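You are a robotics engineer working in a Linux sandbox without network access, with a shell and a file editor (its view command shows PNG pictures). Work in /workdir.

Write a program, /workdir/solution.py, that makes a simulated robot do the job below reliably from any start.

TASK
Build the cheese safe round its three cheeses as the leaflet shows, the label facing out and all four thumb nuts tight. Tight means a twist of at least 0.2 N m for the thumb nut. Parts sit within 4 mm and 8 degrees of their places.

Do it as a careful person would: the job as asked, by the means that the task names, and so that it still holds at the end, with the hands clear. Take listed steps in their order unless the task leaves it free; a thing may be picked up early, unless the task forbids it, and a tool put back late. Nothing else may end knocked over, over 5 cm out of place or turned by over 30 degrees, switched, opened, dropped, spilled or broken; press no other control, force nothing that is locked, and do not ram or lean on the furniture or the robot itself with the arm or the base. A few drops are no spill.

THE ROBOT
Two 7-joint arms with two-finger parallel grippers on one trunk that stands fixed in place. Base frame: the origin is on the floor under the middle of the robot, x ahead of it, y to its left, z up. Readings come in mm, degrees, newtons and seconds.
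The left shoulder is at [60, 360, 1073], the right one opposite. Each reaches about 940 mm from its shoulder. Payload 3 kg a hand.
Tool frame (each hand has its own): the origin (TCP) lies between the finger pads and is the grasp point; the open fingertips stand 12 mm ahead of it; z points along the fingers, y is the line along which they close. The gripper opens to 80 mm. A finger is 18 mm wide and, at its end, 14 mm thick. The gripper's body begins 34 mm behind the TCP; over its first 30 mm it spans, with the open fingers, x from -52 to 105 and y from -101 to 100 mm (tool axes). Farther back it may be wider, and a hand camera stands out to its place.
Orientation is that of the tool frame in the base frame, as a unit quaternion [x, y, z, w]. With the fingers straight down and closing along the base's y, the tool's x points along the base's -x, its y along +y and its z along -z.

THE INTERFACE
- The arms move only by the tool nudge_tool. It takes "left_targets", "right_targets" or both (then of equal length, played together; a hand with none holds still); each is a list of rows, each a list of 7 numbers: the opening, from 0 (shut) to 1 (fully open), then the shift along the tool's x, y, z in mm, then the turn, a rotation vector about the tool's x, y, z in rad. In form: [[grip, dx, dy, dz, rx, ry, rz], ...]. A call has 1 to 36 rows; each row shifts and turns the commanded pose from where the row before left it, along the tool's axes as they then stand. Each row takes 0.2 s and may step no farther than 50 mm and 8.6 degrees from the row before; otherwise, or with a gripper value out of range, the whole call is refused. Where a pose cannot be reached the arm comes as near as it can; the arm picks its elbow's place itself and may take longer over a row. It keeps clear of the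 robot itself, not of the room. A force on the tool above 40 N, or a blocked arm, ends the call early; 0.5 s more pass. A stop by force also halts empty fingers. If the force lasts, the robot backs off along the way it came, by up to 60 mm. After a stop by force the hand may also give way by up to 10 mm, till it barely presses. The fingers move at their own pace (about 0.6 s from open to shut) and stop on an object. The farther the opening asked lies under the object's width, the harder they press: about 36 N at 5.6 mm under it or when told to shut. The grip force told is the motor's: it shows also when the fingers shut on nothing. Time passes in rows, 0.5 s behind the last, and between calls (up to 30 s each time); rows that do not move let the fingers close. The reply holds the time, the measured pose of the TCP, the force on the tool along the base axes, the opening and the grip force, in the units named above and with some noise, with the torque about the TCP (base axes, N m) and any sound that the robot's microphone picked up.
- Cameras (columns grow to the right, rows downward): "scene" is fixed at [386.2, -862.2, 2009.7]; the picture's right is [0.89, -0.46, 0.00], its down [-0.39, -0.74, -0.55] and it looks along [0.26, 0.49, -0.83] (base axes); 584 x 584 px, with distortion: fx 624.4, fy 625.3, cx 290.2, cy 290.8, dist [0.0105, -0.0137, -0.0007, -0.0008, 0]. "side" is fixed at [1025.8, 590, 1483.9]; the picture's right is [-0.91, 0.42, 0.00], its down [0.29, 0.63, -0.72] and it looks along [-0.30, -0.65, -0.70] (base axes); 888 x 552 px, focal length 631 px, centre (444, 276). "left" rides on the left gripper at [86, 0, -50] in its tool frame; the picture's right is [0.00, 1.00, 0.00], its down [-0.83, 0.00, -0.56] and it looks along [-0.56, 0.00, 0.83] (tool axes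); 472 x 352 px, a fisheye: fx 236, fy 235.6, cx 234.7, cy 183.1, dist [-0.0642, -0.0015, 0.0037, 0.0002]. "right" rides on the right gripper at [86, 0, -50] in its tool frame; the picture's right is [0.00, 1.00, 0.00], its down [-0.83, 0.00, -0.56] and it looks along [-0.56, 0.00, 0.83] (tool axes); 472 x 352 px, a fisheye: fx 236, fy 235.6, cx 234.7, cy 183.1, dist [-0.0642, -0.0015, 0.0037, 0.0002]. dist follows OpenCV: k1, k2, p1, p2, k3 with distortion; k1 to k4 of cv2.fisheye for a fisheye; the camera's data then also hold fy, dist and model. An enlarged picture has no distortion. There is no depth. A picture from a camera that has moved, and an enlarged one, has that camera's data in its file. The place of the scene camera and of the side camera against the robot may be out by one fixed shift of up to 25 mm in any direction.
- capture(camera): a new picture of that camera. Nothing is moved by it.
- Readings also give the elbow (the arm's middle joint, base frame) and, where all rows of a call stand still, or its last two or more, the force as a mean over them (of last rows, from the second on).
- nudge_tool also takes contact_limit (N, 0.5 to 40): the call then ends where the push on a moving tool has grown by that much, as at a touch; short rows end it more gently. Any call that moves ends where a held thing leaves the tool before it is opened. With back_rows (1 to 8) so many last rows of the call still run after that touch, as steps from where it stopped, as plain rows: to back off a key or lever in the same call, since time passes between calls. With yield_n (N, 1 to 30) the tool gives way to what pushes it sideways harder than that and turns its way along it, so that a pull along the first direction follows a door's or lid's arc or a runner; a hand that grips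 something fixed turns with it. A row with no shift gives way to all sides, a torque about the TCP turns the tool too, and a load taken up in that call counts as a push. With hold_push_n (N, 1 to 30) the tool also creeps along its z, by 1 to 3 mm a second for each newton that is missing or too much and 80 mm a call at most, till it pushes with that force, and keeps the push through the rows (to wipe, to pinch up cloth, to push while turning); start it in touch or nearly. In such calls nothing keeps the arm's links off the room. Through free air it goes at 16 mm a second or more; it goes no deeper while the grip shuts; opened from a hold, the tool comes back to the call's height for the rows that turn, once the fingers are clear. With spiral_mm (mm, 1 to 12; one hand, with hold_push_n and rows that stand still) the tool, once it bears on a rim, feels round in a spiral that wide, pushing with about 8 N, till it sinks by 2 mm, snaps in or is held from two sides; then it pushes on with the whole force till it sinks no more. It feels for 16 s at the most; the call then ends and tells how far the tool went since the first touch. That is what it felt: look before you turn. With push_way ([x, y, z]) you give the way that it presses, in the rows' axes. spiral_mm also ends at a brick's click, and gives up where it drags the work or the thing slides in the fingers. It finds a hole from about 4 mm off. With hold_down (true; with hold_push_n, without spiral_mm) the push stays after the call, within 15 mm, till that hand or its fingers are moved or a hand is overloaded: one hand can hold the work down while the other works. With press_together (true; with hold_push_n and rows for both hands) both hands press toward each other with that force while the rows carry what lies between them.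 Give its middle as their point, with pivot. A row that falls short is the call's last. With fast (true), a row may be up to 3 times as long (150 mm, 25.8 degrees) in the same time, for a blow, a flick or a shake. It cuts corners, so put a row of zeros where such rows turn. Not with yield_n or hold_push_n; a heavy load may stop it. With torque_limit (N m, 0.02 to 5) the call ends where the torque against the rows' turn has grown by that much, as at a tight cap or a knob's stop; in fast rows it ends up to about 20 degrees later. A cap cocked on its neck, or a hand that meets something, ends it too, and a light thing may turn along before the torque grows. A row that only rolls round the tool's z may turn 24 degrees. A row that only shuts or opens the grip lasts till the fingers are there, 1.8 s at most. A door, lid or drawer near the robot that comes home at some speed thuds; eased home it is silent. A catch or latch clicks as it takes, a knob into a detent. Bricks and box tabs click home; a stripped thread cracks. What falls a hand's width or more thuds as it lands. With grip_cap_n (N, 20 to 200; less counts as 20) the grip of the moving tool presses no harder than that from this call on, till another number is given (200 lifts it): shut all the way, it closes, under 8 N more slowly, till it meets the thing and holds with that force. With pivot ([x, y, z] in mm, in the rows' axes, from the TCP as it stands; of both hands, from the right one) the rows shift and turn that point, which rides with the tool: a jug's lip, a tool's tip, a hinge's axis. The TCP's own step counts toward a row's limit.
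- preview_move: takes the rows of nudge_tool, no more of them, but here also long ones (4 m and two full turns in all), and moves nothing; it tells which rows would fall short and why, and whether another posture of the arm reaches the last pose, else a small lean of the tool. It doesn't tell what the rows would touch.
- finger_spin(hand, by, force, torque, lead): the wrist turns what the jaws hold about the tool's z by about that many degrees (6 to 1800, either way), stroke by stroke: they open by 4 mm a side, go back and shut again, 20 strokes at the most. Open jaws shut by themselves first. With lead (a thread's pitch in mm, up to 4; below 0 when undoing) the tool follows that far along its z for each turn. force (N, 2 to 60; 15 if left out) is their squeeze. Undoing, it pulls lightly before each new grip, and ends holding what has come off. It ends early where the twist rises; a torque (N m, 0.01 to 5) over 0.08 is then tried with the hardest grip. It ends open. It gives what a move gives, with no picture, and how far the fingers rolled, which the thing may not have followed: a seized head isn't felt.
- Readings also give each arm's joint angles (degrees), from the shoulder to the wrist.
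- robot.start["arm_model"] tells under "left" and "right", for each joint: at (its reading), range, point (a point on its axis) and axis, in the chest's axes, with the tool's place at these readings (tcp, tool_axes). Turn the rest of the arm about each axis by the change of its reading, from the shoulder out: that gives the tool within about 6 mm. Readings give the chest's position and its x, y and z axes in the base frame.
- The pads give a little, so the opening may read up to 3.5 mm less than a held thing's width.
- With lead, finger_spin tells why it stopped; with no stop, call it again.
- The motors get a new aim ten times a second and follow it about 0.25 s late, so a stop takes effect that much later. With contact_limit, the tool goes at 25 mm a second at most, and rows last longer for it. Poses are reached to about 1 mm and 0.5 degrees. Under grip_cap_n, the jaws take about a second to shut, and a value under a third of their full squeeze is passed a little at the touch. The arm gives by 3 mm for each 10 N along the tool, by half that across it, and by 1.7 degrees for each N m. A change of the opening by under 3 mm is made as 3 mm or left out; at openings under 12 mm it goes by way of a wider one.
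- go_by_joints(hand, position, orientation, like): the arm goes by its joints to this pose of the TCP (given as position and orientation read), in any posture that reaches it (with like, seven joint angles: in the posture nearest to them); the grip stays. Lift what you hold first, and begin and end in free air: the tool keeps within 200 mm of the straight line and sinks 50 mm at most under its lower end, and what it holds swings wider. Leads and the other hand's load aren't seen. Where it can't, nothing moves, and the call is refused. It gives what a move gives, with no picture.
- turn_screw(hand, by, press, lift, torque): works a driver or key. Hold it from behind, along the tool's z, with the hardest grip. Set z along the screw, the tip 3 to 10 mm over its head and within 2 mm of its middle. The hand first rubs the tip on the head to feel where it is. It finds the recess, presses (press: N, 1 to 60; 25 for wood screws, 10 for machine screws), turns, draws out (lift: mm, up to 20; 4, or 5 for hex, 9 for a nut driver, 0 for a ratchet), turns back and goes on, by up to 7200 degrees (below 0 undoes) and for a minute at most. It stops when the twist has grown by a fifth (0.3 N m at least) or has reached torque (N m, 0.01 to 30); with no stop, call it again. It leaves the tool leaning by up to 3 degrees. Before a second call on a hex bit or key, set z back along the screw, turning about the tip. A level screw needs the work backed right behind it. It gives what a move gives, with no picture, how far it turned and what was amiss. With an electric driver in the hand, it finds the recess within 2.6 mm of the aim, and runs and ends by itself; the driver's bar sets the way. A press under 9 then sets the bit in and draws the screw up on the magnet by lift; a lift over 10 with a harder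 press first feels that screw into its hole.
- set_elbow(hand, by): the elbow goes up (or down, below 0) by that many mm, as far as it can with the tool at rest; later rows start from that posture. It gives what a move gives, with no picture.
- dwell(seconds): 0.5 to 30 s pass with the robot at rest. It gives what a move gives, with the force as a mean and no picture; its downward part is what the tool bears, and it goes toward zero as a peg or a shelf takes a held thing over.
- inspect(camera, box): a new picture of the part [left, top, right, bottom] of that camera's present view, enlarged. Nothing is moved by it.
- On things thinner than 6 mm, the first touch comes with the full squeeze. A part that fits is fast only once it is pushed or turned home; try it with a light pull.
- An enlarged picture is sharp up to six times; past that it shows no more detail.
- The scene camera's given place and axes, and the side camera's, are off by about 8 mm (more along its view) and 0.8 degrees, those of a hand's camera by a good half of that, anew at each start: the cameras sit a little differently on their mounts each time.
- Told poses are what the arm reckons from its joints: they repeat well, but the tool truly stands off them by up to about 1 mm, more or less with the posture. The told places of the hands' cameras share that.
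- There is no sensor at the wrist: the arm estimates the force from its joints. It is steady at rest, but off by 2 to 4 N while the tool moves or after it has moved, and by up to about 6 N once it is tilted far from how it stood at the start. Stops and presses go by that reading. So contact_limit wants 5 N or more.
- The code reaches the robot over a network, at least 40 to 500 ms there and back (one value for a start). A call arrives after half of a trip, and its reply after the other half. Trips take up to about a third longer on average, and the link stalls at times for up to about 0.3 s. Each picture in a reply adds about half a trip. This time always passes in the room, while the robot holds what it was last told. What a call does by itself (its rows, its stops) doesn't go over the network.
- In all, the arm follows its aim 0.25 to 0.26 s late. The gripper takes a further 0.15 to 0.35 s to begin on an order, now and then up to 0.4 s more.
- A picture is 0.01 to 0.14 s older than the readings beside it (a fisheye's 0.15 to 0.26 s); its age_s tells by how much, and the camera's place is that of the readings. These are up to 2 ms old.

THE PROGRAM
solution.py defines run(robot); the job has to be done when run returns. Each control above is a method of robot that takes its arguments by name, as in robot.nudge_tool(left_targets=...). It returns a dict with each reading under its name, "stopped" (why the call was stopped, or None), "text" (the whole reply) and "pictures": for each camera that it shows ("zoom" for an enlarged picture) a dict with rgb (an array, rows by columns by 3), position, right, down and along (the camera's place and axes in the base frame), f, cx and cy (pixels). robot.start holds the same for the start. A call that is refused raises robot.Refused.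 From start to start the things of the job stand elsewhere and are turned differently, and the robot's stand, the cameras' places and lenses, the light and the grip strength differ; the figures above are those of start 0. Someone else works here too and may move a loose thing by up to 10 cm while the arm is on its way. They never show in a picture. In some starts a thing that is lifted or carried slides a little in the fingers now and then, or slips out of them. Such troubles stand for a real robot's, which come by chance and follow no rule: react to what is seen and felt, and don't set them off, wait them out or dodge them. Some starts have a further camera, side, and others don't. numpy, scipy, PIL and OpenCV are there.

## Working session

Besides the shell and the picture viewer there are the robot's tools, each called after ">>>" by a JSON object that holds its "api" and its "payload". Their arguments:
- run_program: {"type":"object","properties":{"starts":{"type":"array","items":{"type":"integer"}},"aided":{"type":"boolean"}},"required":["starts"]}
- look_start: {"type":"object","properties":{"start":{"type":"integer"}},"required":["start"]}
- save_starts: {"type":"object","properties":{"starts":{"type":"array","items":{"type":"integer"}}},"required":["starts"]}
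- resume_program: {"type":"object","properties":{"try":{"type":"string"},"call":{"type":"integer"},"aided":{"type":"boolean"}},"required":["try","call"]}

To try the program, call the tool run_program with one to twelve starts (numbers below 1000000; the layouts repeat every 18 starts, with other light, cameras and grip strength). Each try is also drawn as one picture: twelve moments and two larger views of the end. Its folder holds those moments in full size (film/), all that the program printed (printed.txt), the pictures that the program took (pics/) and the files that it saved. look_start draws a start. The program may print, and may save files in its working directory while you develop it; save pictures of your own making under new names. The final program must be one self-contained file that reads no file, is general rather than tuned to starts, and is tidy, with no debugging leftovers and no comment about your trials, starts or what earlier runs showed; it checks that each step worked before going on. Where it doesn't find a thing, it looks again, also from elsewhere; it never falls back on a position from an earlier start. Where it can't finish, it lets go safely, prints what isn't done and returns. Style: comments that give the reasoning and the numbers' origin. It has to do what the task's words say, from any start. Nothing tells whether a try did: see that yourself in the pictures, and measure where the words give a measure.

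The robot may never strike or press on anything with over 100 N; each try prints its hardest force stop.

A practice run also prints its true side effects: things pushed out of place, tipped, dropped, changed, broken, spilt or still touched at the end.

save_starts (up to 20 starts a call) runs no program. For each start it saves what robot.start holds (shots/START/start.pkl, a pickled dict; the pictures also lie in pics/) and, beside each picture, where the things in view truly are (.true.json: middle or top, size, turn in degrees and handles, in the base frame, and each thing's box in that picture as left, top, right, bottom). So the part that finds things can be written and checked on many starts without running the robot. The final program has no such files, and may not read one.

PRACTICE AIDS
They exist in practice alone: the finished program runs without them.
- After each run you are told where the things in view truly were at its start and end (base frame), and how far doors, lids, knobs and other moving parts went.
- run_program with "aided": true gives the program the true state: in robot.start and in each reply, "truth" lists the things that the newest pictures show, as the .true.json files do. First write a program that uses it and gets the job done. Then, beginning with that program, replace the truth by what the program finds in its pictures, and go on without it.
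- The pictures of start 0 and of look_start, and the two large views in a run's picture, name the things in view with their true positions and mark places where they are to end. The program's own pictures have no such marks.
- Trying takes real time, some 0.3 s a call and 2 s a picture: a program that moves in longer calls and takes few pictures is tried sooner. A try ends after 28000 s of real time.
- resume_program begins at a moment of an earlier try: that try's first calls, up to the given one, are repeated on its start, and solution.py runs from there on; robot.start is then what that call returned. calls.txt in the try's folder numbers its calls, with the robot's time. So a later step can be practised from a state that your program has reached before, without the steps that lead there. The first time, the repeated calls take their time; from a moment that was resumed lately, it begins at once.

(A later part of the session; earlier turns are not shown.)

>>> {"api": "run_program", "payload": {"starts": [38,39,40,41,42,43,44,50,51,49,29,30]}}

```text
start 38: the program ran to its end; ended at 459 s after 267 calls; force stops 0; side effects: none; picture: runs/019_start38/film.png
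truly, at the start (base frame, mm): cheese safe base middle [817.0, -90.0, 823.0], turned -93.0 degrees; grooved post middle [682.0, 125.0, 805.0], turned -95.0 degrees; grooved post middle [719.0, 208.0, 805.0], turned 103.0 degrees; grooved post middle [605.0, 259.0, 805.0], turned 19.0 degrees; grooved post middle [773.0, 374.0, 805.0], turned 141.0 degrees; slatted rack middle [644.0, -400.0, 754.0], turned -90.0 degrees; goat cheese middle [621.0, -164.0, 763.0], turned -96.0 degrees; ashed cheese middle [613.0, -239.0, 772.0], turned -96.0 degrees; washed cheese middle [629.0, -90.0, 766.0], turned -96.0 degrees; long gauze panel middle [881.0, 273.0, 810.0], turned -25.0 degrees; short gauze panel middle [859.0, 226.0, 810.0], turned -25.0 degrees; short gauze panel middle [838.0, 178.0, 810.0], turned -25.0 degrees; labelled gauze panel middle [814.0, 126.0, 810.0], turned -25.0 degrees; cheese safe roof middle [839.0, -368.0, 757.0], turned -74.0 degrees; thumb nut middle [612.0, -1.0, 749.0], turned -82.0 degrees; thumb nut middle [594.0, 101.0, 749.0], turned -92.0 degrees
truly, at the end (base frame, mm): cheese safe base middle [681.0, -418.0, 823.0], turned -90.0 degrees; grooved post middle [750.0, -514.0, 819.0], turned 89.0 degrees; grooved post middle [751.0, -324.0, 819.0], turned 178.0 degrees; grooved post middle [610.0, -512.0, 819.0], turned 0.0 degrees; grooved post middle [612.0, -322.0, 819.0], turned -90.0 degrees; slatted rack middle [680.0, -419.0, 768.0], turned -90.0 degrees; goat cheese middle [681.0, -367.0, 780.0], turned -91.0 degrees; ashed cheese middle [682.0, -417.0, 789.0], turned -90.0 degrees; washed cheese middle [681.0, -471.0, 783.0], turned -90.0 degrees; long gauze panel middle [840.0, -357.0, 754.0], turned -110.0 degrees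; short gauze panel middle [860.0, 227.0, 810.0], turned -24.0 degrees; short gauze panel middle [839.0, 180.0, 810.0], turned -24.0 degrees; labelled gauze panel middle [815.0, 127.0, 810.0], turned -24.0 degrees; cheese safe roof middle [681.0, -690.0, 757.0], turned -180.0 degrees; thumb nut middle [612.0, -1.0, 749.0], turned -82.0 degrees; thumb nut middle [594.0, 101.0, 749.0], turned -92.0 degrees
0 look round 18; 1 clear the roof out of the way 34; 2 bring the base within reach 0; 3 rack 23; 4 slide the base to the work place 16; 5 goat cheese 20; 6 ashed cheese 23; 7 washed cheese 22; 8 post 1 38; 9 post 2 56; 10 post 3 56; 11 post 4 60; Starting the step again: the held thing left the tool (injected).

FAILED long panel Failure('the long panel can be neither taken nor slid where it is')

start 39: the program ran to its end; ended at 1431 s after 623 calls; force stops 1, the hardest at 40 N; side effects: none; picture: runs/019_start39/film.png
truly, at the start (base frame, mm): cheese safe base middle [839.0, -75.0, 823.0], turned -70.0 degrees; grooved post middle [593.0, 106.0, 805.0], turned -66.0 degrees; grooved post middle [704.0, 159.0, 805.0], turned 63.0 degrees; grooved post middle [590.0, 171.0, 805.0], turned -11.0 degrees; grooved post middle [675.0, 240.0, 805.0], turned 156.0 degrees; slatted rack middle [659.0, -440.0, 754.0], turned -94.0 degrees; goat cheese middle [619.0, -204.0, 763.0], turned -96.0 degrees; ashed cheese middle [611.0, -279.0, 772.0], turned -96.0 degrees; washed cheese middle [626.0, -130.0, 766.0], turned -96.0 degrees; long gauze panel middle [833.0, 321.0, 810.0], turned 4.0 degrees; short gauze panel middle [837.0, 269.0, 810.0], turned 4.0 degrees; short gauze panel middle [841.0, 217.0, 810.0], turned 4.0 degrees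; labelled gauze panel middle [845.0, 160.0, 810.0], turned 4.0 degrees; cheese safe roof middle [851.0, -442.0, 757.0], turned -104.0 degrees; thumb nut middle [604.0, 0.0, 749.0], turned -58.0 degrees; thumb nut middle [593.0, -51.0, 749.0], turned -67.0 degrees
truly, at the end (base frame, mm): cheese safe base middle [738.0, -383.0, 823.0], turned -95.0 degrees; grooved post middle [799.0, -485.0, 819.0], turned 85.0 degrees; grooved post middle [659.0, -471.0, 819.0], turned -5.0 degrees; grooved post middle [816.0, -296.0, 819.0], turned 175.0 degrees; grooved post middle [677.0, -283.0, 819.0], turned -96.0 degrees; slatted rack middle [737.0, -384.0, 768.0], turned -95.0 degrees; goat cheese middle [743.0, -332.0, 780.0], turned -96.0 degrees; ashed cheese middle [739.0, -383.0, 789.0], turned -96.0 degrees; washed cheese middle [733.0, -437.0, 783.0], turned -96.0 degrees; long gauze panel middle [808.0, -390.0, 822.0], turned -95.0 degrees; short gauze panel middle [728.0, -478.0, 822.0], turned -6.0 degrees; short gauze panel middle [747.0, -290.0, 822.0], turned 175.0 degrees; labelled gauze panel middle [739.0, -123.0, 744.0], turned -92.0 degrees; cheese safe roof middle [680.0, -690.0, 757.0], turned -180.0 degrees; thumb nut middle [650.0, 110.0, 749.0], turned -14.0 degrees; thumb nut middle [640.0, 29.0, 749.0], turned 68.0 degrees
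0 look round 23; 1 clear the roof out of the way 39; Starting the step again: stopped in row 6 (right hand): the force on the tool passed its limit at 40 N (the readings are from after the stop); the commanded pose is now the measured one.
2 bring the base within reach 23; 3 rack 30; 4 slide the base to the work place 18; 5 goat cheese 25; 6 ashed cheese 23; 7 washed cheese 33; 8 post 1 44; 9 post 2 49; 10 post 3 67; 11 post 4 70; 12 long panel 79; Starting the step again: the held thing left the tool (injected).
13 short panel 373; 14 short panel 77; Starting the step again: the held thing left the tool (injected).

FAILED labelled panel Failure('the labelled panel is not to be found')

start 40: the program ran to its end; ended at 633 s after 304 calls; force stops 0; side effects: none; picture: runs/019_start40/film.png
truly, at the start (base frame, mm): cheese safe base middle [819.0, -106.0, 823.0], turned -85.0 degrees; grooved post middle [667.0, 81.0, 805.0], turned -71.0 degrees; grooved post middle [643.0, 143.0, 805.0], turned 111.0 degrees; grooved post middle [595.0, 253.0, 805.0], turned -18.0 degrees; grooved post middle [603.0, 200.0, 805.0], turned 175.0 degrees; slatted rack middle [632.0, -469.0, 754.0], turned -81.0 degrees; goat cheese middle [655.0, -180.0, 763.0], turned -93.0 degrees; ashed cheese middle [651.0, -255.0, 772.0], turned -93.0 degrees; washed cheese middle [660.0, -105.0, 766.0], turned -93.0 degrees; long gauze panel middle [799.0, 309.0, 810.0], turned 32.0 degrees; short gauze panel middle [827.0, 265.0, 810.0], turned 32.0 degrees; short gauze panel middle [855.0, 221.0, 810.0], turned 32.0 degrees; labelled gauze panel middle [885.0, 172.0, 810.0], turned 32.0 degrees; cheese safe roof middle [845.0, -432.0, 757.0], turned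 -73.0 degrees; thumb nut middle [624.0, -1.0, 749.0], turned -89.0 degrees; thumb nut middle [589.0, 94.0, 749.0], turned -68.0 degrees
truly, at the end (base frame, mm): cheese safe base middle [678.0, -439.0, 823.0], turned -92.0 degrees; grooved post middle [745.0, -537.0, 819.0], turned 88.0 degrees; grooved post middle [751.0, -347.0, 819.0], turned 176.0 degrees; grooved post middle [612.0, -342.0, 819.0], turned -92.0 degrees; grooved post middle [604.0, -532.0, 819.0], turned -2.0 degrees; slatted rack middle [677.0, -438.0, 768.0], turned -92.0 degrees; goat cheese middle [681.0, -388.0, 780.0], turned -92.0 degrees; ashed cheese middle [679.0, -438.0, 789.0], turned -92.0 degrees; washed cheese middle [676.0, -493.0, 783.0], turned -92.0 degrees; long gauze panel middle [795.0, -357.0, 795.0], turned -95.0 degrees; short gauze panel middle [827.0, 265.0, 810.0], turned 32.0 degrees; short gauze panel middle [854.0, 221.0, 810.0], turned 32.0 degrees; labelled gauze panel middle [885.0, 173.0, 810.0], turned 32.0 degrees; cheese safe roof middle [679.0, -689.0, 757.0], turned 179.0 degrees; thumb nut middle [624.0, -1.0, 749.0], turned -89.0 degrees; thumb nut middle [589.0, 94.0, 749.0], turned -68.0 degrees
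0 look round 20; 1 clear the roof out of the way 39; 2 bring the base within reach 0; 3 rack 25; Starting the step again: the base isn't where it was.
4 slide the base to the work place 63; 5 goat cheese 22; 6 ashed cheese 27; 7 washed cheese 24; 8 post 1 46; 9 post 2 66; 10 post 3 50; 11 post 4 62; Starting the step again: the held thing left the tool (injected).

FAILED long panel Failure("the long panel can't be taken where it is")

start 41: the program ran to its end; ended at 1414 s after 711 calls; force stops 1, the hardest at 40 N; side effects: none; picture: runs/019_start41/film.png
truly, at the start (base frame, mm): cheese safe base middle [812.0, -137.0, 823.0], turned -98.0 degrees; grooved post middle [653.0, 123.0, 805.0], turned -115.0 degrees; grooved post middle [687.0, 187.0, 805.0], turned 81.0 degrees; grooved post middle [738.0, 275.0, 805.0], turned 11.0 degrees; grooved post middle [741.0, 352.0, 805.0], turned -152.0 degrees; slatted rack middle [648.0, -477.0, 754.0], turned -103.0 degrees; goat cheese middle [631.0, -170.0, 763.0], turned -95.0 degrees; ashed cheese middle [624.0, -245.0, 772.0], turned -95.0 degrees; washed cheese middle [638.0, -95.0, 766.0], turned -95.0 degrees; long gauze panel middle [850.0, 229.0, 810.0], turned 25.0 degrees; short gauze panel middle [872.0, 182.0, 810.0], turned 25.0 degrees; short gauze panel middle [894.0, 135.0, 810.0], turned 25.0 degrees; labelled gauze panel middle [918.0, 82.0, 810.0], turned 25.0 degrees; cheese safe roof middle [845.0, -411.0, 757.0], turned -85.0 degrees; thumb nut middle [622.0, -15.0, 749.0], turned -64.0 degrees; thumb nut middle [735.0, 132.0, 749.0], turned -107.0 degrees
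truly, at the end (base frame, mm): cheese safe base middle [682.0, -429.0, 823.0], turned -94.0 degrees; grooved post middle [745.0, -529.0, 819.0], turned 86.0 degrees; grooved post middle [759.0, -339.0, 819.0], turned 175.0 degrees; grooved post middle [605.0, -518.0, 819.0], turned -4.0 degrees; grooved post middle [619.0, -329.0, 819.0], turned -94.0 degrees; slatted rack middle [681.0, -429.0, 768.0], turned -94.0 degrees; goat cheese middle [686.0, -378.0, 780.0], turned -95.0 degrees; ashed cheese middle [682.0, -429.0, 789.0], turned -95.0 degrees; washed cheese middle [678.0, -482.0, 783.0], turned -94.0 degrees; long gauze panel middle [751.0, -435.0, 822.0], turned -94.0 degrees; short gauze panel middle [674.0, -524.0, 822.0], turned 175.0 degrees; short gauze panel middle [689.0, -334.0, 822.0], turned 176.0 degrees; labelled gauze panel middle [606.0, -424.0, 822.0], turned -94.0 degrees; cheese safe roof middle [681.0, -689.0, 757.0], turned -180.0 degrees; thumb nut middle [720.0, -251.0, 749.0], turned -47.0 degrees; thumb nut middle [690.0, 241.0, 749.0], turned -106.0 degrees
0 look round 21; Starting the step again: the fingers stopped at 0 mm, not on the roof.
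Starting the step again: the roof isn't where it was.
1 clear the roof out of the way 89; 2 bring the base within reach 0; 3 rack 30; 4 slide the base to the work place 18; 5 goat cheese 25; 6 ashed cheese 26; 7 washed cheese 27; 8 post 1 40; Starting the step again: stopped in row 27 (right hand): the held thing left the tool; the commanded pose is now the measured one.
9 post 2 112; 10 post 3 62; 11 post 4 63; 12 long panel 75; Starting the step again: the held thing left the tool (injected).
13 short panel 399; 14 short panel 71; Starting the step again: the held thing left the tool (injected).
15 labelled panel 351; DONE 1414

start 42: the program ran to its end; ended at 1735 s after 891 calls; force stops 0; side effects: none; picture: runs/019_start42/film.png
truly, at the start (base frame, mm): cheese safe base middle [824.0, -131.0, 823.0], turned -87.0 degrees; grooved post middle [712.0, 135.0, 805.0], turned -74.0 degrees; grooved post middle [691.0, 53.0, 805.0], turned 99.0 degrees; grooved post middle [635.0, 211.0, 805.0], turned -34.0 degrees; grooved post middle [701.0, 199.0, 805.0], turned 171.0 degrees; slatted rack middle [628.0, -454.0, 754.0], turned -93.0 degrees; goat cheese middle [616.0, -191.0, 763.0], turned -85.0 degrees; ashed cheese middle [623.0, -266.0, 772.0], turned -85.0 degrees; washed cheese middle [610.0, -117.0, 766.0], turned -85.0 degrees; long gauze panel middle [817.0, 318.0, 810.0], turned 17.0 degrees; short gauze panel middle [832.0, 269.0, 810.0], turned 17.0 degrees; short gauze panel middle [847.0, 219.0, 810.0], turned 17.0 degrees; labelled gauze panel middle [864.0, 164.0, 810.0], turned 17.0 degrees; cheese safe roof middle [813.0, -411.0, 757.0], turned -92.0 degrees; thumb nut middle [610.0, -42.0, 749.0], turned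 -96.0 degrees; thumb nut middle [604.0, 111.0, 749.0], turned -70.0 degrees
truly, at the end (base frame, mm): cheese safe base middle [677.0, -449.0, 823.0], turned -93.0 degrees; grooved post middle [751.0, -358.0, 819.0], turned 176.0 degrees; grooved post middle [742.0, -548.0, 819.0], turned 87.0 degrees; grooved post middle [611.0, -350.0, 819.0], turned -92.0 degrees; grooved post middle [602.0, -541.0, 819.0], turned -3.0 degrees; slatted rack middle [676.0, -450.0, 768.0], turned -93.0 degrees; goat cheese middle [680.0, -398.0, 780.0], turned -94.0 degrees; ashed cheese middle [676.0, -449.0, 789.0], turned -93.0 degrees; washed cheese middle [674.0, -503.0, 783.0], turned -93.0 degrees; long gauze panel middle [746.0, -453.0, 822.0], turned 87.0 degrees; short gauze panel middle [671.0, -544.0, 822.0], turned 177.0 degrees; short gauze panel middle [680.0, -354.0, 822.0], turned -3.0 degrees; labelled gauze panel middle [601.0, -446.0, 822.0], turned -93.0 degrees; cheese safe roof middle [679.0, -690.0, 757.0], turned -180.0 degrees; thumb nut middle [620.0, -251.0, 757.0], turned -133.0 degrees; thumb nut middle [770.0, -40.0, 749.0], turned -175.0 degrees
0 look round 21; 1 clear the roof out of the way 37; 2 bring the base within reach 0; 3 rack 23; 4 slide the base to the work place 16; 5 goat cheese 24; 6 ashed cheese 28; 7 washed cheese 26; 8 post 1 35; Starting the step again: stopped in row 25 (right hand): the held thing left the tool; the commanded pose is now the measured one.
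Starting the step again: stopped in row 7 (right hand): the held thing left the tool; the commanded pose is now the measured one.
9 post 2 333; 10 post 3 62; 11 post 4 55; Starting the step again: the held thing left the tool (injected).
Starting the step again: stopped in row 5 (right hand): the held thing left the tool; the commanded pose is now the measured one.
12 long panel 595; 13 short panel 71; Starting the step again: the held thing left the tool (injected).
14 short panel 342; 15 labelled panel 65; DONE 1735

start 43: the program ran to its end; ended at 1553 s after 675 calls; force stops 1, the hardest at 40 N; side effects: none; picture: runs/019_start43/film.png
truly, at the start (base frame, mm): cheese safe base middle [831.0, -126.0, 823.0], turned -101.0 degrees; grooved post middle [713.0, 174.0, 805.0], turned -86.0 degrees; grooved post middle [649.0, 151.0, 805.0], turned 59.0 degrees; grooved post middle [591.0, 162.0, 805.0], turned 6.0 degrees; grooved post middle [643.0, 203.0, 805.0], turned -177.0 degrees; slatted rack middle [643.0, -426.0, 754.0], turned -103.0 degrees; goat cheese middle [638.0, -188.0, 763.0], turned -96.0 degrees; ashed cheese middle [630.0, -262.0, 772.0], turned -96.0 degrees; washed cheese middle [645.0, -113.0, 766.0], turned -96.0 degrees; long gauze panel middle [804.0, 275.0, 810.0], turned 0.0 degrees; short gauze panel middle [804.0, 223.0, 810.0], turned 0.0 degrees; short gauze panel middle [804.0, 171.0, 810.0], turned 0.0 degrees; labelled gauze panel middle [804.0, 114.0, 810.0], turned 0.0 degrees; cheese safe roof middle [837.0, -430.0, 757.0], turned -89.0 degrees; thumb nut middle [585.0, -22.0, 749.0], turned -75.0 degrees; thumb nut middle [595.0, 83.0, 749.0], turned -104.0 degrees
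truly, at the end (base frame, mm): cheese safe base middle [674.0, -446.0, 823.0], turned -92.0 degrees; grooved post middle [601.0, -539.0, 819.0], turned -2.0 degrees; grooved post middle [741.0, -544.0, 819.0], turned 88.0 degrees; grooved post middle [747.0, -354.0, 819.0], turned 179.0 degrees; grooved post middle [607.0, -349.0, 819.0], turned -92.0 degrees; slatted rack middle [673.0, -447.0, 768.0], turned -92.0 degrees; goat cheese middle [675.0, -396.0, 780.0], turned -91.0 degrees; ashed cheese middle [674.0, -446.0, 789.0], turned -92.0 degrees; washed cheese middle [673.0, -500.0, 783.0], turned -92.0 degrees; long gauze panel middle [745.0, -450.0, 822.0], turned -92.0 degrees; short gauze panel middle [672.0, -542.0, 822.0], turned 178.0 degrees; short gauze panel middle [677.0, -351.0, 822.0], turned 178.0 degrees; labelled gauze panel middle [610.0, 46.0, 744.0], turned -37.0 degrees; cheese safe roof middle [680.0, -690.0, 757.0], turned -180.0 degrees; thumb nut middle [801.0, -249.0, 749.0], turned -118.0 degrees; thumb nut middle [642.0, -128.0, 757.0], turned -149.0 degrees
0 look round 22; 1 clear the roof out of the way 35; 2 bring the base within reach 0; 3 rack 26; 4 slide the base to the work place 18; 5 goat cheese 25; 6 ashed cheese 22; 7 washed cheese 27; 8 post 1 41; 9 post 2 45; 10 post 3 70; 11 post 4 56; 12 long panel 73; Starting the step again: the held thing left the tool (injected).
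Starting the step again: the nut isn't where it was.
13 short panel 434; 14 short panel 72; Starting the step again: the held thing left the tool (injected).

FAILED labelled panel Failure('the labelled panel is not to be found')

start 44: the program ran to its end; ended at 637 s after 268 calls; force stops 0; side effects: none; picture: runs/019_start44/film.png
truly, at the start (base frame, mm): cheese safe base middle [827.0, -99.0, 823.0], turned -71.0 degrees; grooved post middle [651.0, 107.0, 805.0], turned -83.0 degrees; grooved post middle [633.0, 183.0, 805.0], turned 66.0 degrees; grooved post middle [627.0, 242.0, 805.0], turned 12.0 degrees; grooved post middle [674.0, 325.0, 805.0], turned 151.0 degrees; slatted rack middle [655.0, -430.0, 754.0], turned -90.0 degrees; goat cheese middle [637.0, -212.0, 763.0], turned -86.0 degrees; ashed cheese middle [642.0, -287.0, 772.0], turned -86.0 degrees; washed cheese middle [632.0, -137.0, 766.0], turned -86.0 degrees; long gauze panel middle [855.0, 282.0, 810.0], turned -24.0 degrees; short gauze panel middle [834.0, 234.0, 810.0], turned -24.0 degrees; short gauze panel middle [812.0, 187.0, 810.0], turned -24.0 degrees; labelled gauze panel middle [789.0, 134.0, 810.0], turned -24.0 degrees; cheese safe roof middle [819.0, -386.0, 757.0], turned -86.0 degrees; thumb nut middle [593.0, -20.0, 749.0], turned -83.0 degrees; thumb nut middle [597.0, 92.0, 749.0], turned -93.0 degrees
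truly, at the end (base frame, mm): cheese safe base middle [670.0, -455.0, 823.0], turned -90.0 degrees; grooved post middle [740.0, -550.0, 819.0], turned 90.0 degrees; grooved post middle [739.0, -360.0, 819.0], turned -180.0 degrees; grooved post middle [739.0, 21.0, 805.0], turned 30.0 degrees; grooved post middle [674.0, 325.0, 805.0], turned 151.0 degrees; slatted rack middle [669.0, -456.0, 768.0], turned -90.0 degrees; goat cheese middle [670.0, -403.0, 780.0], turned -90.0 degrees; ashed cheese middle [670.0, -454.0, 789.0], turned -90.0 degrees; washed cheese middle [670.0, -508.0, 783.0], turned -90.0 degrees; long gauze panel middle [855.0, 282.0, 810.0], turned -24.0 degrees; short gauze panel middle [834.0, 234.0, 810.0], turned -24.0 degrees; short gauze panel middle [812.0, 187.0, 810.0], turned -24.0 degrees; labelled gauze panel middle [789.0, 134.0, 810.0], turned -24.0 degrees; cheese safe roof middle [682.0, -691.0, 757.0], turned -180.0 degrees; thumb nut middle [593.0, -20.0, 749.0], turned -83.0 degrees; thumb nut middle [597.0, 92.0, 749.0], turned -93.0 degrees
0 look round 25; 1 clear the roof out of the way 38; 2 bring the base within reach 17; 3 rack 32; 4 slide the base to the work place 18; 5 goat cheese 24; 6 ashed cheese 58; 7 washed cheese 29; 8 post 1 49; Starting the step again: the post doesn't sit right.
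Starting the step again: the post sticks on its way down.
Starting the step again: the post sticks on its way down.

FAILED post 2 Failure('the base is not to be found')

start 50: the program ran to its end; ended at 649 s after 369 calls; force stops 0; side effects: none; picture: runs/019_start50/film.png
truly, at the start (base frame, mm): cheese safe base middle [820.0, -143.0, 823.0], turned -92.0 degrees; grooved post middle [666.0, 130.0, 805.0], turned -95.0 degrees; grooved post middle [664.0, 189.0, 805.0], turned 103.0 degrees; grooved post middle [612.0, 206.0, 805.0], turned -11.0 degrees; grooved post middle [661.0, 259.0, 805.0], turned -165.0 degrees; slatted rack middle [640.0, -443.0, 754.0], turned -98.0 degrees; goat cheese middle [642.0, -210.0, 763.0], turned -91.0 degrees; ashed cheese middle [641.0, -285.0, 772.0], turned -91.0 degrees; washed cheese middle [643.0, -135.0, 766.0], turned -91.0 degrees; long gauze panel middle [768.0, 189.0, 810.0], turned 35.0 degrees; short gauze panel middle [799.0, 147.0, 810.0], turned 35.0 degrees; short gauze panel middle [829.0, 104.0, 810.0], turned 35.0 degrees; labelled gauze panel middle [862.0, 57.0, 810.0], turned 35.0 degrees; cheese safe roof middle [819.0, -413.0, 757.0], turned -86.0 degrees; thumb nut middle [589.0, -9.0, 749.0], turned -83.0 degrees; thumb nut middle [596.0, 105.0, 749.0], turned -124.0 degrees
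truly, at the end (base frame, mm): cheese safe base middle [674.0, -463.0, 823.0], turned -93.0 degrees; grooved post middle [738.0, -561.0, 819.0], turned 90.0 degrees; grooved post middle [599.0, -554.0, 819.0], turned -3.0 degrees; grooved post middle [748.0, -372.0, 819.0], turned 176.0 degrees; grooved post middle [609.0, -364.0, 819.0], turned -93.0 degrees; slatted rack middle [672.0, -463.0, 768.0], turned -93.0 degrees; goat cheese middle [676.0, -412.0, 780.0], turned -93.0 degrees; ashed cheese middle [673.0, -461.0, 789.0], turned -93.0 degrees; washed cheese middle [670.0, -516.0, 783.0], turned -94.0 degrees; long gauze panel middle [826.0, -276.0, 753.0], turned 10.0 degrees; short gauze panel middle [800.0, 145.0, 810.0], turned 35.0 degrees; short gauze panel middle [829.0, 103.0, 810.0], turned 35.0 degrees; labelled gauze panel middle [862.0, 56.0, 810.0], turned 35.0 degrees; cheese safe roof middle [680.0, -689.0, 757.0], turned -180.0 degrees; thumb nut middle [589.0, -9.0, 749.0], turned -83.0 degrees; thumb nut middle [596.0, 105.0, 749.0], turned -124.0 degrees
0 look round 20; Starting the step again: the fingers met something on their way round the roof.
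Starting the step again: the roof isn't where it was.
1 clear the roof out of the way 78; 2 bring the base within reach 0; 3 rack 23; 4 slide the base to the work place 16; 5 goat cheese 22; 6 ashed cheese 24; 7 washed cheese 23; 8 post 1 40; 9 post 2 40; 10 post 3 64; 11 post 4 56; Starting the step again: the held thing left the tool (injected).
Starting the step again: the long panel sticks on its way down.
Starting the step again: a post's top can't be made out.
Starting the step again: a post's top can't be made out.
Starting the step again: a post's top can't be made out.
Starting the step again: a post's top can't be made out.
Starting the step again: a post's top can't be made out.
Starting the step again: a post's top can't be made out.

FAILED long panel Failure('it went wrong eight times')

start 51: the program ran to its end; ended at 1258 s after 615 calls; force stops 0; side effects: none; picture: runs/019_start51/film.png
truly, at the start (base frame, mm): cheese safe base middle [837.0, -112.0, 823.0], turned -75.0 degrees; grooved post middle [676.0, 63.0, 805.0], turned -108.0 degrees; grooved post middle [622.0, 140.0, 805.0], turned 91.0 degrees; grooved post middle [597.0, 214.0, 805.0], turned -22.0 degrees; grooved post middle [596.0, 272.0, 805.0], turned -176.0 degrees; slatted rack middle [642.0, -468.0, 754.0], turned -75.0 degrees; goat cheese middle [626.0, -170.0, 763.0], turned -91.0 degrees; ashed cheese middle [625.0, -245.0, 772.0], turned -91.0 degrees; washed cheese middle [627.0, -95.0, 766.0], turned -91.0 degrees; long gauze panel middle [858.0, 298.0, 810.0], turned -23.0 degrees; short gauze panel middle [838.0, 250.0, 810.0], turned -23.0 degrees; short gauze panel middle [818.0, 202.0, 810.0], turned -23.0 degrees; labelled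 gauze panel middle [795.0, 149.0, 810.0], turned -23.0 degrees; cheese safe roof middle [854.0, -431.0, 757.0], turned -86.0 degrees; thumb nut middle [627.0, -3.0, 749.0], turned -82.0 degrees; thumb nut middle [728.0, 61.0, 749.0], turned -65.0 degrees
truly, at the end (base frame, mm): cheese safe base middle [681.0, -429.0, 823.0], turned -93.0 degrees; grooved post middle [745.0, -527.0, 819.0], turned 87.0 degrees; grooved post middle [755.0, -339.0, 819.0], turned 177.0 degrees; grooved post middle [605.0, -520.0, 819.0], turned -3.0 degrees; grooved post middle [616.0, -331.0, 819.0], turned -93.0 degrees; slatted rack middle [680.0, -428.0, 768.0], turned -93.0 degrees; goat cheese middle [684.0, -378.0, 780.0], turned -93.0 degrees; ashed cheese middle [680.0, -428.0, 789.0], turned -93.0 degrees; washed cheese middle [678.0, -482.0, 783.0], turned -93.0 degrees; long gauze panel middle [749.0, -433.0, 822.0], turned 87.0 degrees; short gauze panel middle [705.0, -304.0, 795.0], turned -163.0 degrees; short gauze panel middle [675.0, -523.0, 822.0], turned 177.0 degrees; labelled gauze panel middle [797.0, 149.0, 810.0], turned -24.0 degrees; cheese safe roof middle [680.0, -689.0, 757.0], turned 180.0 degrees; thumb nut middle [625.0, -190.0, 757.0], turned -97.0 degrees; thumb nut middle [670.0, 270.0, 749.0], turned -170.0 degrees
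0 look round 17; 1 clear the roof out of the way 36; 2 bring the base within reach 14; 3 rack 24; Starting the step again: the base isn't where it was.
4 slide the base to the work place 56; 5 goat cheese 20; 6 ashed cheese 19; 7 washed cheese 22; 8 post 1 40; 9 post 2 47; 10 post 3 39; 11 post 4 48; Starting the step again: the held thing left the tool (injected).
12 long panel 397; 13 short panel 69; Starting the step again: the held thing left the tool (injected).

FAILED short panel Failure('the short panel is not to be found')

start 49: the program ran to its end; ended at 1094 s after 592 calls; force stops 1, the hardest at 40 N; side effects: none; picture: runs/019_start49/film.png
truly, at the start (base frame, mm): cheese safe base middle [836.0, -78.0, 823.0], turned -96.0 degrees; grooved post middle [632.0, 123.0, 805.0], turned -81.0 degrees; grooved post middle [622.0, 169.0, 805.0], turned 104.0 degrees; grooved post middle [625.0, 239.0, 805.0], turned -4.0 degrees; grooved post middle [672.0, 317.0, 805.0], turned 176.0 degrees; slatted rack middle [659.0, -440.0, 754.0], turned -97.0 degrees; goat cheese middle [623.0, -211.0, 763.0], turned -92.0 degrees; ashed cheese middle [621.0, -286.0, 772.0], turned -92.0 degrees; washed cheese middle [625.0, -136.0, 766.0], turned -92.0 degrees; long gauze panel middle [793.0, 323.0, 810.0], turned 8.0 degrees; short gauze panel middle [800.0, 272.0, 810.0], turned 8.0 degrees; short gauze panel middle [807.0, 220.0, 810.0], turned 8.0 degrees; labelled gauze panel middle [814.0, 163.0, 810.0], turned 8.0 degrees; cheese safe roof middle [876.0, -413.0, 757.0], turned -90.0 degrees; thumb nut middle [598.0, -14.0, 749.0], turned -105.0 degrees; thumb nut middle [610.0, 56.0, 749.0], turned -120.0 degrees
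truly, at the end (base frame, mm): cheese safe base middle [671.0, -462.0, 823.0], turned -92.0 degrees; grooved post middle [738.0, -559.0, 819.0], turned 87.0 degrees; grooved post middle [743.0, -369.0, 819.0], turned 178.0 degrees; grooved post middle [603.0, -365.0, 819.0], turned -3.0 degrees; grooved post middle [597.0, -556.0, 819.0], turned -2.0 degrees; slatted rack middle [670.0, -463.0, 768.0], turned -92.0 degrees; goat cheese middle [673.0, -411.0, 780.0], turned -91.0 degrees; ashed cheese middle [671.0, -462.0, 789.0], turned -92.0 degrees; washed cheese middle [670.0, -514.0, 783.0], turned -91.0 degrees; long gauze panel middle [741.0, -464.0, 822.0], turned -91.0 degrees; short gauze panel middle [667.0, -557.0, 822.0], turned 179.0 degrees; short gauze panel middle [673.0, -367.0, 822.0], turned 178.0 degrees; labelled gauze panel middle [594.0, -461.0, 822.0], turned -92.0 degrees; cheese safe roof middle [672.0, -462.0, 901.0], turned -92.0 degrees; thumb nut middle [744.0, -369.0, 908.0], turned 158.0 degrees; thumb nut middle [598.0, -555.0, 908.0], turned 49.0 degrees
0 look round 20; 1 clear the roof out of the way 40; Starting the step again: stopped in row 2 (right hand): the force on the tool passed its limit at 40 N (the readings are from after the stop); the commanded pose is now the measured one.
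2 bring the base within reach 20; 3 rack 26; 4 slide the base to the work place 18; 5 goat cheese 22; 6 ashed cheese 31; 7 washed cheese 28; 8 post 1 42; 9 post 2 39; Starting the step again: stopped in row 10 (left hand): the held thing left the tool; the commanded pose is now the measured one.
10 post 3 105; 11 post 4 172; 12 long panel 69; 13 short panel 72; 14 short panel 63; 15 labelled panel 64; 16 roof 35; 17 nut 1 33; Starting the step again: stopped in row 14 (right hand): the held thing left the tool; the commanded pose is now the measured one.
18 nut 2 80; 19 nut 3 39; Starting the step again: the nut isn't where it was.
20 nut 4 71; DONE 1094

start 29: the program ran to its end; ended at 977 s after 471 calls; force stops 0; side effects: none; picture: runs/019_start29/film.png
truly, at the start (base frame, mm): cheese safe base middle [844.0, -112.0, 823.0], turned -99.0 degrees; grooved post middle [623.0, 128.0, 805.0], turned -59.0 degrees; grooved post middle [616.0, 184.0, 805.0], turned 120.0 degrees; grooved post middle [668.0, 234.0, 805.0], turned 31.0 degrees; grooved post middle [700.0, 347.0, 805.0], turned -164.0 degrees; slatted rack middle [649.0, -458.0, 754.0], turned -89.0 degrees; goat cheese middle [621.0, -176.0, 763.0], turned -95.0 degrees; ashed cheese middle [615.0, -251.0, 772.0], turned -95.0 degrees; washed cheese middle [627.0, -102.0, 766.0], turned -95.0 degrees; long gauze panel middle [871.0, 248.0, 810.0], turned -37.0 degrees; short gauze panel middle [840.0, 207.0, 810.0], turned -37.0 degrees; short gauze panel middle [809.0, 165.0, 810.0], turned -37.0 degrees; labelled gauze panel middle [774.0, 120.0, 810.0], turned -37.0 degrees; cheese safe roof middle [843.0, -446.0, 757.0], turned -96.0 degrees; thumb nut middle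 [588.0, -7.0, 749.0], turned -91.0 degrees; thumb nut middle [620.0, 47.0, 749.0], turned -69.0 degrees
truly, at the end (base frame, mm): cheese safe base middle [678.0, -441.0, 823.0], turned -95.0 degrees; grooved post middle [739.0, -543.0, 819.0], turned 85.0 degrees; grooved post middle [756.0, -353.0, 819.0], turned 175.0 degrees; grooved post middle [600.0, -530.0, 819.0], turned -5.0 degrees; grooved post middle [617.0, -340.0, 819.0], turned -96.0 degrees; slatted rack middle [677.0, -442.0, 768.0], turned -95.0 degrees; goat cheese middle [683.0, -390.0, 780.0], turned -97.0 degrees; ashed cheese middle [679.0, -441.0, 789.0], turned -96.0 degrees; washed cheese middle [673.0, -494.0, 783.0], turned -96.0 degrees; long gauze panel middle [748.0, -449.0, 822.0], turned -95.0 degrees; short gauze panel middle [840.0, 207.0, 810.0], turned -37.0 degrees; short gauze panel middle [729.0, 215.0, 787.0], turned -38.0 degrees; labelled gauze panel middle [770.0, 115.0, 809.0], turned -37.0 degrees; cheese safe roof middle [680.0, -690.0, 757.0], turned -180.0 degrees; thumb nut middle [588.0, -7.0, 749.0], turned -91.0 degrees; thumb nut middle [620.0, 47.0, 749.0], turned -69.0 degrees
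0 look round 17; 1 clear the roof out of the way 36; 2 bring the base within reach 0; 3 rack 23; 4 slide the base to the work place 16; 5 goat cheese 24; 6 ashed cheese 23; 7 washed cheese 24; 8 post 1 44; Starting the step again: stopped in row 2 (right hand): the held thing left the tool; the commanded pose is now the measured one.
9 post 2 90; Starting the step again: stopped in row 2 (left hand): the held thing left the tool; the commanded pose is now the measured one.
Starting the step again: stopped in row 10 (left hand): the held thing left the tool; the commanded pose is now the measured one.
Starting the step again: stopped in row 29 (right hand): the held thing left the tool; the commanded pose is now the measured one.
10 post 3 279; 11 post 4 54; 12 long panel 69; Starting the step again: stopped in row 8 (left hand): the held thing left the tool; the commanded pose is now the measured one.

FAILED short panel Failure('the short panel is not to be found')

start 30: the program ran to its end; ended at 1506 s after 692 calls; force stops 3, the hardest at 47 N; side effects: safe nut on the floor; picture: runs/019_start30/film.png
truly, at the start (base frame, mm): cheese safe base middle [827.0, -116.0, 823.0], turned -80.0 degrees; grooved post middle [692.0, 130.0, 805.0], turned -106.0 degrees; grooved post middle [645.0, 185.0, 805.0], turned 78.0 degrees; grooved post middle [603.0, 247.0, 805.0], turned -17.0 degrees; grooved post middle [668.0, 281.0, 805.0], turned 180.0 degrees; slatted rack middle [638.0, -461.0, 754.0], turned -96.0 degrees; goat cheese middle [618.0, -194.0, 763.0], turned -92.0 degrees; ashed cheese middle [616.0, -269.0, 772.0], turned -92.0 degrees; washed cheese middle [621.0, -119.0, 766.0], turned -92.0 degrees; long gauze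 panel middle [785.0, 218.0, 810.0], turned 2.0 degrees; short gauze panel middle [787.0, 167.0, 810.0], turned 2.0 degrees; short gauze panel middle [789.0, 115.0, 810.0], turned 2.0 degrees; labelled gauze panel middle [791.0, 57.0, 810.0], turned 2.0 degrees; cheese safe roof middle [859.0, -415.0, 757.0], turned -97.0 degrees; thumb nut middle [615.0, -9.0, 749.0], turned -99.0 degrees; thumb nut middle [621.0, 130.0, 749.0], turned -96.0 degrees
truly, at the end (base frame, mm): cheese safe base middle [672.0, -448.0, 823.0], turned -90.0 degrees; grooved post middle [742.0, -544.0, 819.0], turned 90.0 degrees; grooved post middle [743.0, -354.0, 819.0], turned 180.0 degrees; grooved post middle [602.0, -543.0, 819.0], turned 0.0 degrees; grooved post middle [603.0, -353.0, 819.0], turned -90.0 degrees; slatted rack middle [671.0, -449.0, 768.0], turned -90.0 degrees; goat cheese middle [673.0, -398.0, 780.0], turned -90.0 degrees; ashed cheese middle [673.0, -448.0, 789.0], turned -90.0 degrees; washed cheese middle [672.0, -502.0, 783.0], turned -91.0 degrees; long gauze panel middle [742.0, -450.0, 822.0], turned -90.0 degrees; short gauze panel middle [672.0, -544.0, 822.0], turned 180.0 degrees; short gauze panel middle [674.0, -353.0, 822.0], turned 180.0 degrees; labelled gauze panel middle [597.0, -449.0, 822.0], turned -90.0 degrees; cheese safe roof middle [673.0, -449.0, 901.0], turned -91.0 degrees; thumb nut middle [743.0, -354.0, 908.0], turned 123.0 degrees; thumb nut middle [742.0, -544.0, 908.0], turned 33.0 degrees
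0 look round 27; 1 clear the roof out of the way 44; Starting the step again: stopped in row 4 (right hand): the force on the tool passed its limit at 40 N (the readings are from after the stop); the commanded pose is now the measured one.
2 bring the base within reach 23; 3 rack 36; 4 slide the base to the work place 19; 5 goat cheese 26; 6 ashed cheese 26; 7 washed cheese 29; 8 post 1 74; 9 post 2 68; 10 post 3 70; 11 post 4 68; 12 long panel 88; Starting the step again: stopped in row 6 (right hand): the held thing left the tool; the commanded pose is now the measured one.
Starting the step again: left hand out of reach, approached as far as the arm can.
Starting the step again: stopped in row 2 (left hand): the force on the tool passed its limit at 47 N (the readings are from after the stop) (hand on the other arm); the commanded pose is now the measured one.
13 short panel 454; 14 short panel 80; 15 labelled panel 89; 16 roof 38; 17 nut 1 40; 18 nut 2 41; Starting the step again: the nut isn't where it was.
Starting the step again: the right arm finds no way.
19 nut 3 153; 
FAILED nut 4 Failure('no nut can be taken where it is')
```

```bash
cd /workdir; dev/lg 019_start39 2 3 170 | head -24; echo; dev/lg 019_start49 2 3 170 | head -14;  echo; dev/lg 019_start30 2 3 170 | head -14
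```

```text
[31 62] ===== 2 bring the base within reach
[32 68] play r21 [763.6 -71. 826.7 289.63 0.13 -0.19] w60.1 g0.1 F[-0.1 0.1 0.9] 
[33 68] fit base sup 0.89 d [-0.18 0.35 -0.22 0. -0.03 -0.04] at [838.29 -75.63 739.66 -70.37 0.03]
[34 70] play r2 [762.9 -71.5 778.3 289.63 0.07 -0.09] w60.1 g0.0 F[0.2 0.7 0.5] 
[35 72] play r4 [762.1 -70.8 766.6 289.63 0.13 -0.19] w60.1 g0.1 F[ 0.6 -0.2 1.8] CL7 
[36 73] play r1 [762. -70.9 766.4 289.63 -0.23 0.12] w46.6 g37.9 F[1.3 0.8 1.4] 
[37 77] stopped nudge_tool stopped in row 6 (right hand): the force on the tool passed its limit at 40 N (the readings are from after the
[37 77] play r6 [737.6 -44.6 766.1 269.68 -0.16 -0. ] w46.6 g37.6 F[1.2 0.7 0. ] 
[37 77] PRINT Starting the step again: stopped in row 6 (right hand): the force on the tool passed its limit at 40 N (the readings are from after the stop); the commanded
[38 78] play l2 [ 640.3 469.5 1019.6 180.23 -0.34 0.12] w80.0 g0.1 F[ 1.2 0.9 -2.8] r2 [737.6 -44.6 766.1 269.68 -0. 0. ] w46.4 g38.1 F[1.4 1.1 0.1] 
[39 80] play r1 [737.6 -44.6 766.3 269.68 -0. 0. ] w59.4 g0.1 F[0.5 0.5 0.9] 
[40 85] play r23 [737.7 -45. 876.2 269.68 -0. 0. ] w59.4 g0.0 F[ 0.9 0.3 -0.2] CL12 

[31 60] ===== 2 bring the base within reach
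[32 66] play r20 [768.7 -39.7 825.3 263.84 0.02 -0.32] w60.1 g0.1 F[-0.6 1.3 -1.2] 
[33 66] fit base sup 0.95 d [-0.11 0.51 0.14 0.08 0.04 -0.05] at [837.09 -77.98 739.96 -96.45 0.09]
[34 67] play r2 [770.8 -40.3 777.4 263.84 -0.01 0.16] w60.1 g0.1 F[-0.8 0.6 0.5] 
[35 69] play r4 [771.1 -40.8 767.3 263.19 -0.01 0.16] w60.1 g0.1 F[ 1.1 1.3 -0.4] CL7 
[36 70] play r1 [770.9 -40.7 767.3 263.35 -0.01 0.16] w46.6 g22.9 F[0.4 0. 2.2] 
[37 72] stopped nudge_tool stopped in row 2 (right hand): the force on the tool passed its limit at 40 N (the readings are from after the
[37 72] play r2 [764.6 -44.1 766.8 259.29 -0.1 0.23] w46.6 g23.0 F[-0.5 0.8 1.1] 
[37 72] PRINT Starting the step again: stopped in row 2 (right hand): the force on the tool passed its limit at 40 N (the readings are from after the stop); the commanded
[38 74] play l2 [ 640.7 469.4 1019.2 179.77 0.11 0. ] w80.0 g0.0 F[-1.6 0.5 0. ] r2 [764.5 -44.1 767. 259.45 -0.01 0.16] w46.6 g22.7 F[-2. 1. -0.2] 
[39 75] play r1 [764.9 -43.8 766.8 258.88 -0.02 0.16] w59.6 g0.0 F[-1.4 1.2 0.5] 
[40 80] play r22 [764.3 -43.8 872.9 258.88 -0.1 0.23] w59.6 g0.2 F[ 0.2 0.6 -0.7] CL12 

[32 70] ===== 2 bring the base within reach
[33 77] play r21 [753.8 -99.8 827.6 280.39 -0.1 -0.23] w60.1 g0.1 F[-1.5 -0.7 -2. ] 
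[34 77] fit base sup 0.94 d [ 0.18 0.76 -0.29 -0.01 0.04 -0.08] at [ 827.91 -116.38 739.65 -79.67 0.05]
[35 79] play r2 [753.9 -98.9 778.1 280.39 -0.09 -0.07] w60.1 g0.0 F[-1.7 -0.1 2.7] 
[36 81] play r4 [754.2 -99. 766.9 280.39 -0.1 -0.23] w60.1 g0.1 F[-1.8 -1. 2. ] CL7 
[37 83] play r1 [753.7 -99.2 766.6 280.3 0.1 0.23] w46.6 g26.5 F[-0.4 -0.3 2.7] 
[38 86] stopped nudge_tool stopped in row 4 (right hand): the force on the tool passed its limit at 40 N (the readings are from after the
[38 86] play r4 [748.2 -87.2 766.6 270.49 -0.08 0.08] w46.6 g26.3 F[-4.1 1.1 -0.4] 
[38 86] PRINT Starting the step again: stopped in row 4 (right hand): the force on the tool passed its limit at 40 N (the readings are from after the stop); the commanded
[39 87] stopped nudge_tool stopped in row 2 (right hand): the force on the tool passed its limit at 40 N (the readings are from after the
[39 87] play l2 [ 639.8 469.7 1019.4 180. 0.23 -0.23] w80.1 g0.0 F[ 0.3 -0.3 -0.8] r2 [748.2 -87.6 766.4 270.4 -0. 0. ] w46.6 g25.8 F[-1.7 0.6 0.5] 
[40 88] play r1 [748. -87.1 766.5 270.49 -0. 0. ] w59.6 g0.0 F[0.5 0.8 1.5] 
[41 94] play r22 [747.9 -87. 871.8 270.49 -0. 0. ] w59.6 g0.0 F[-1.6 0.1 1.8] CL12 
```

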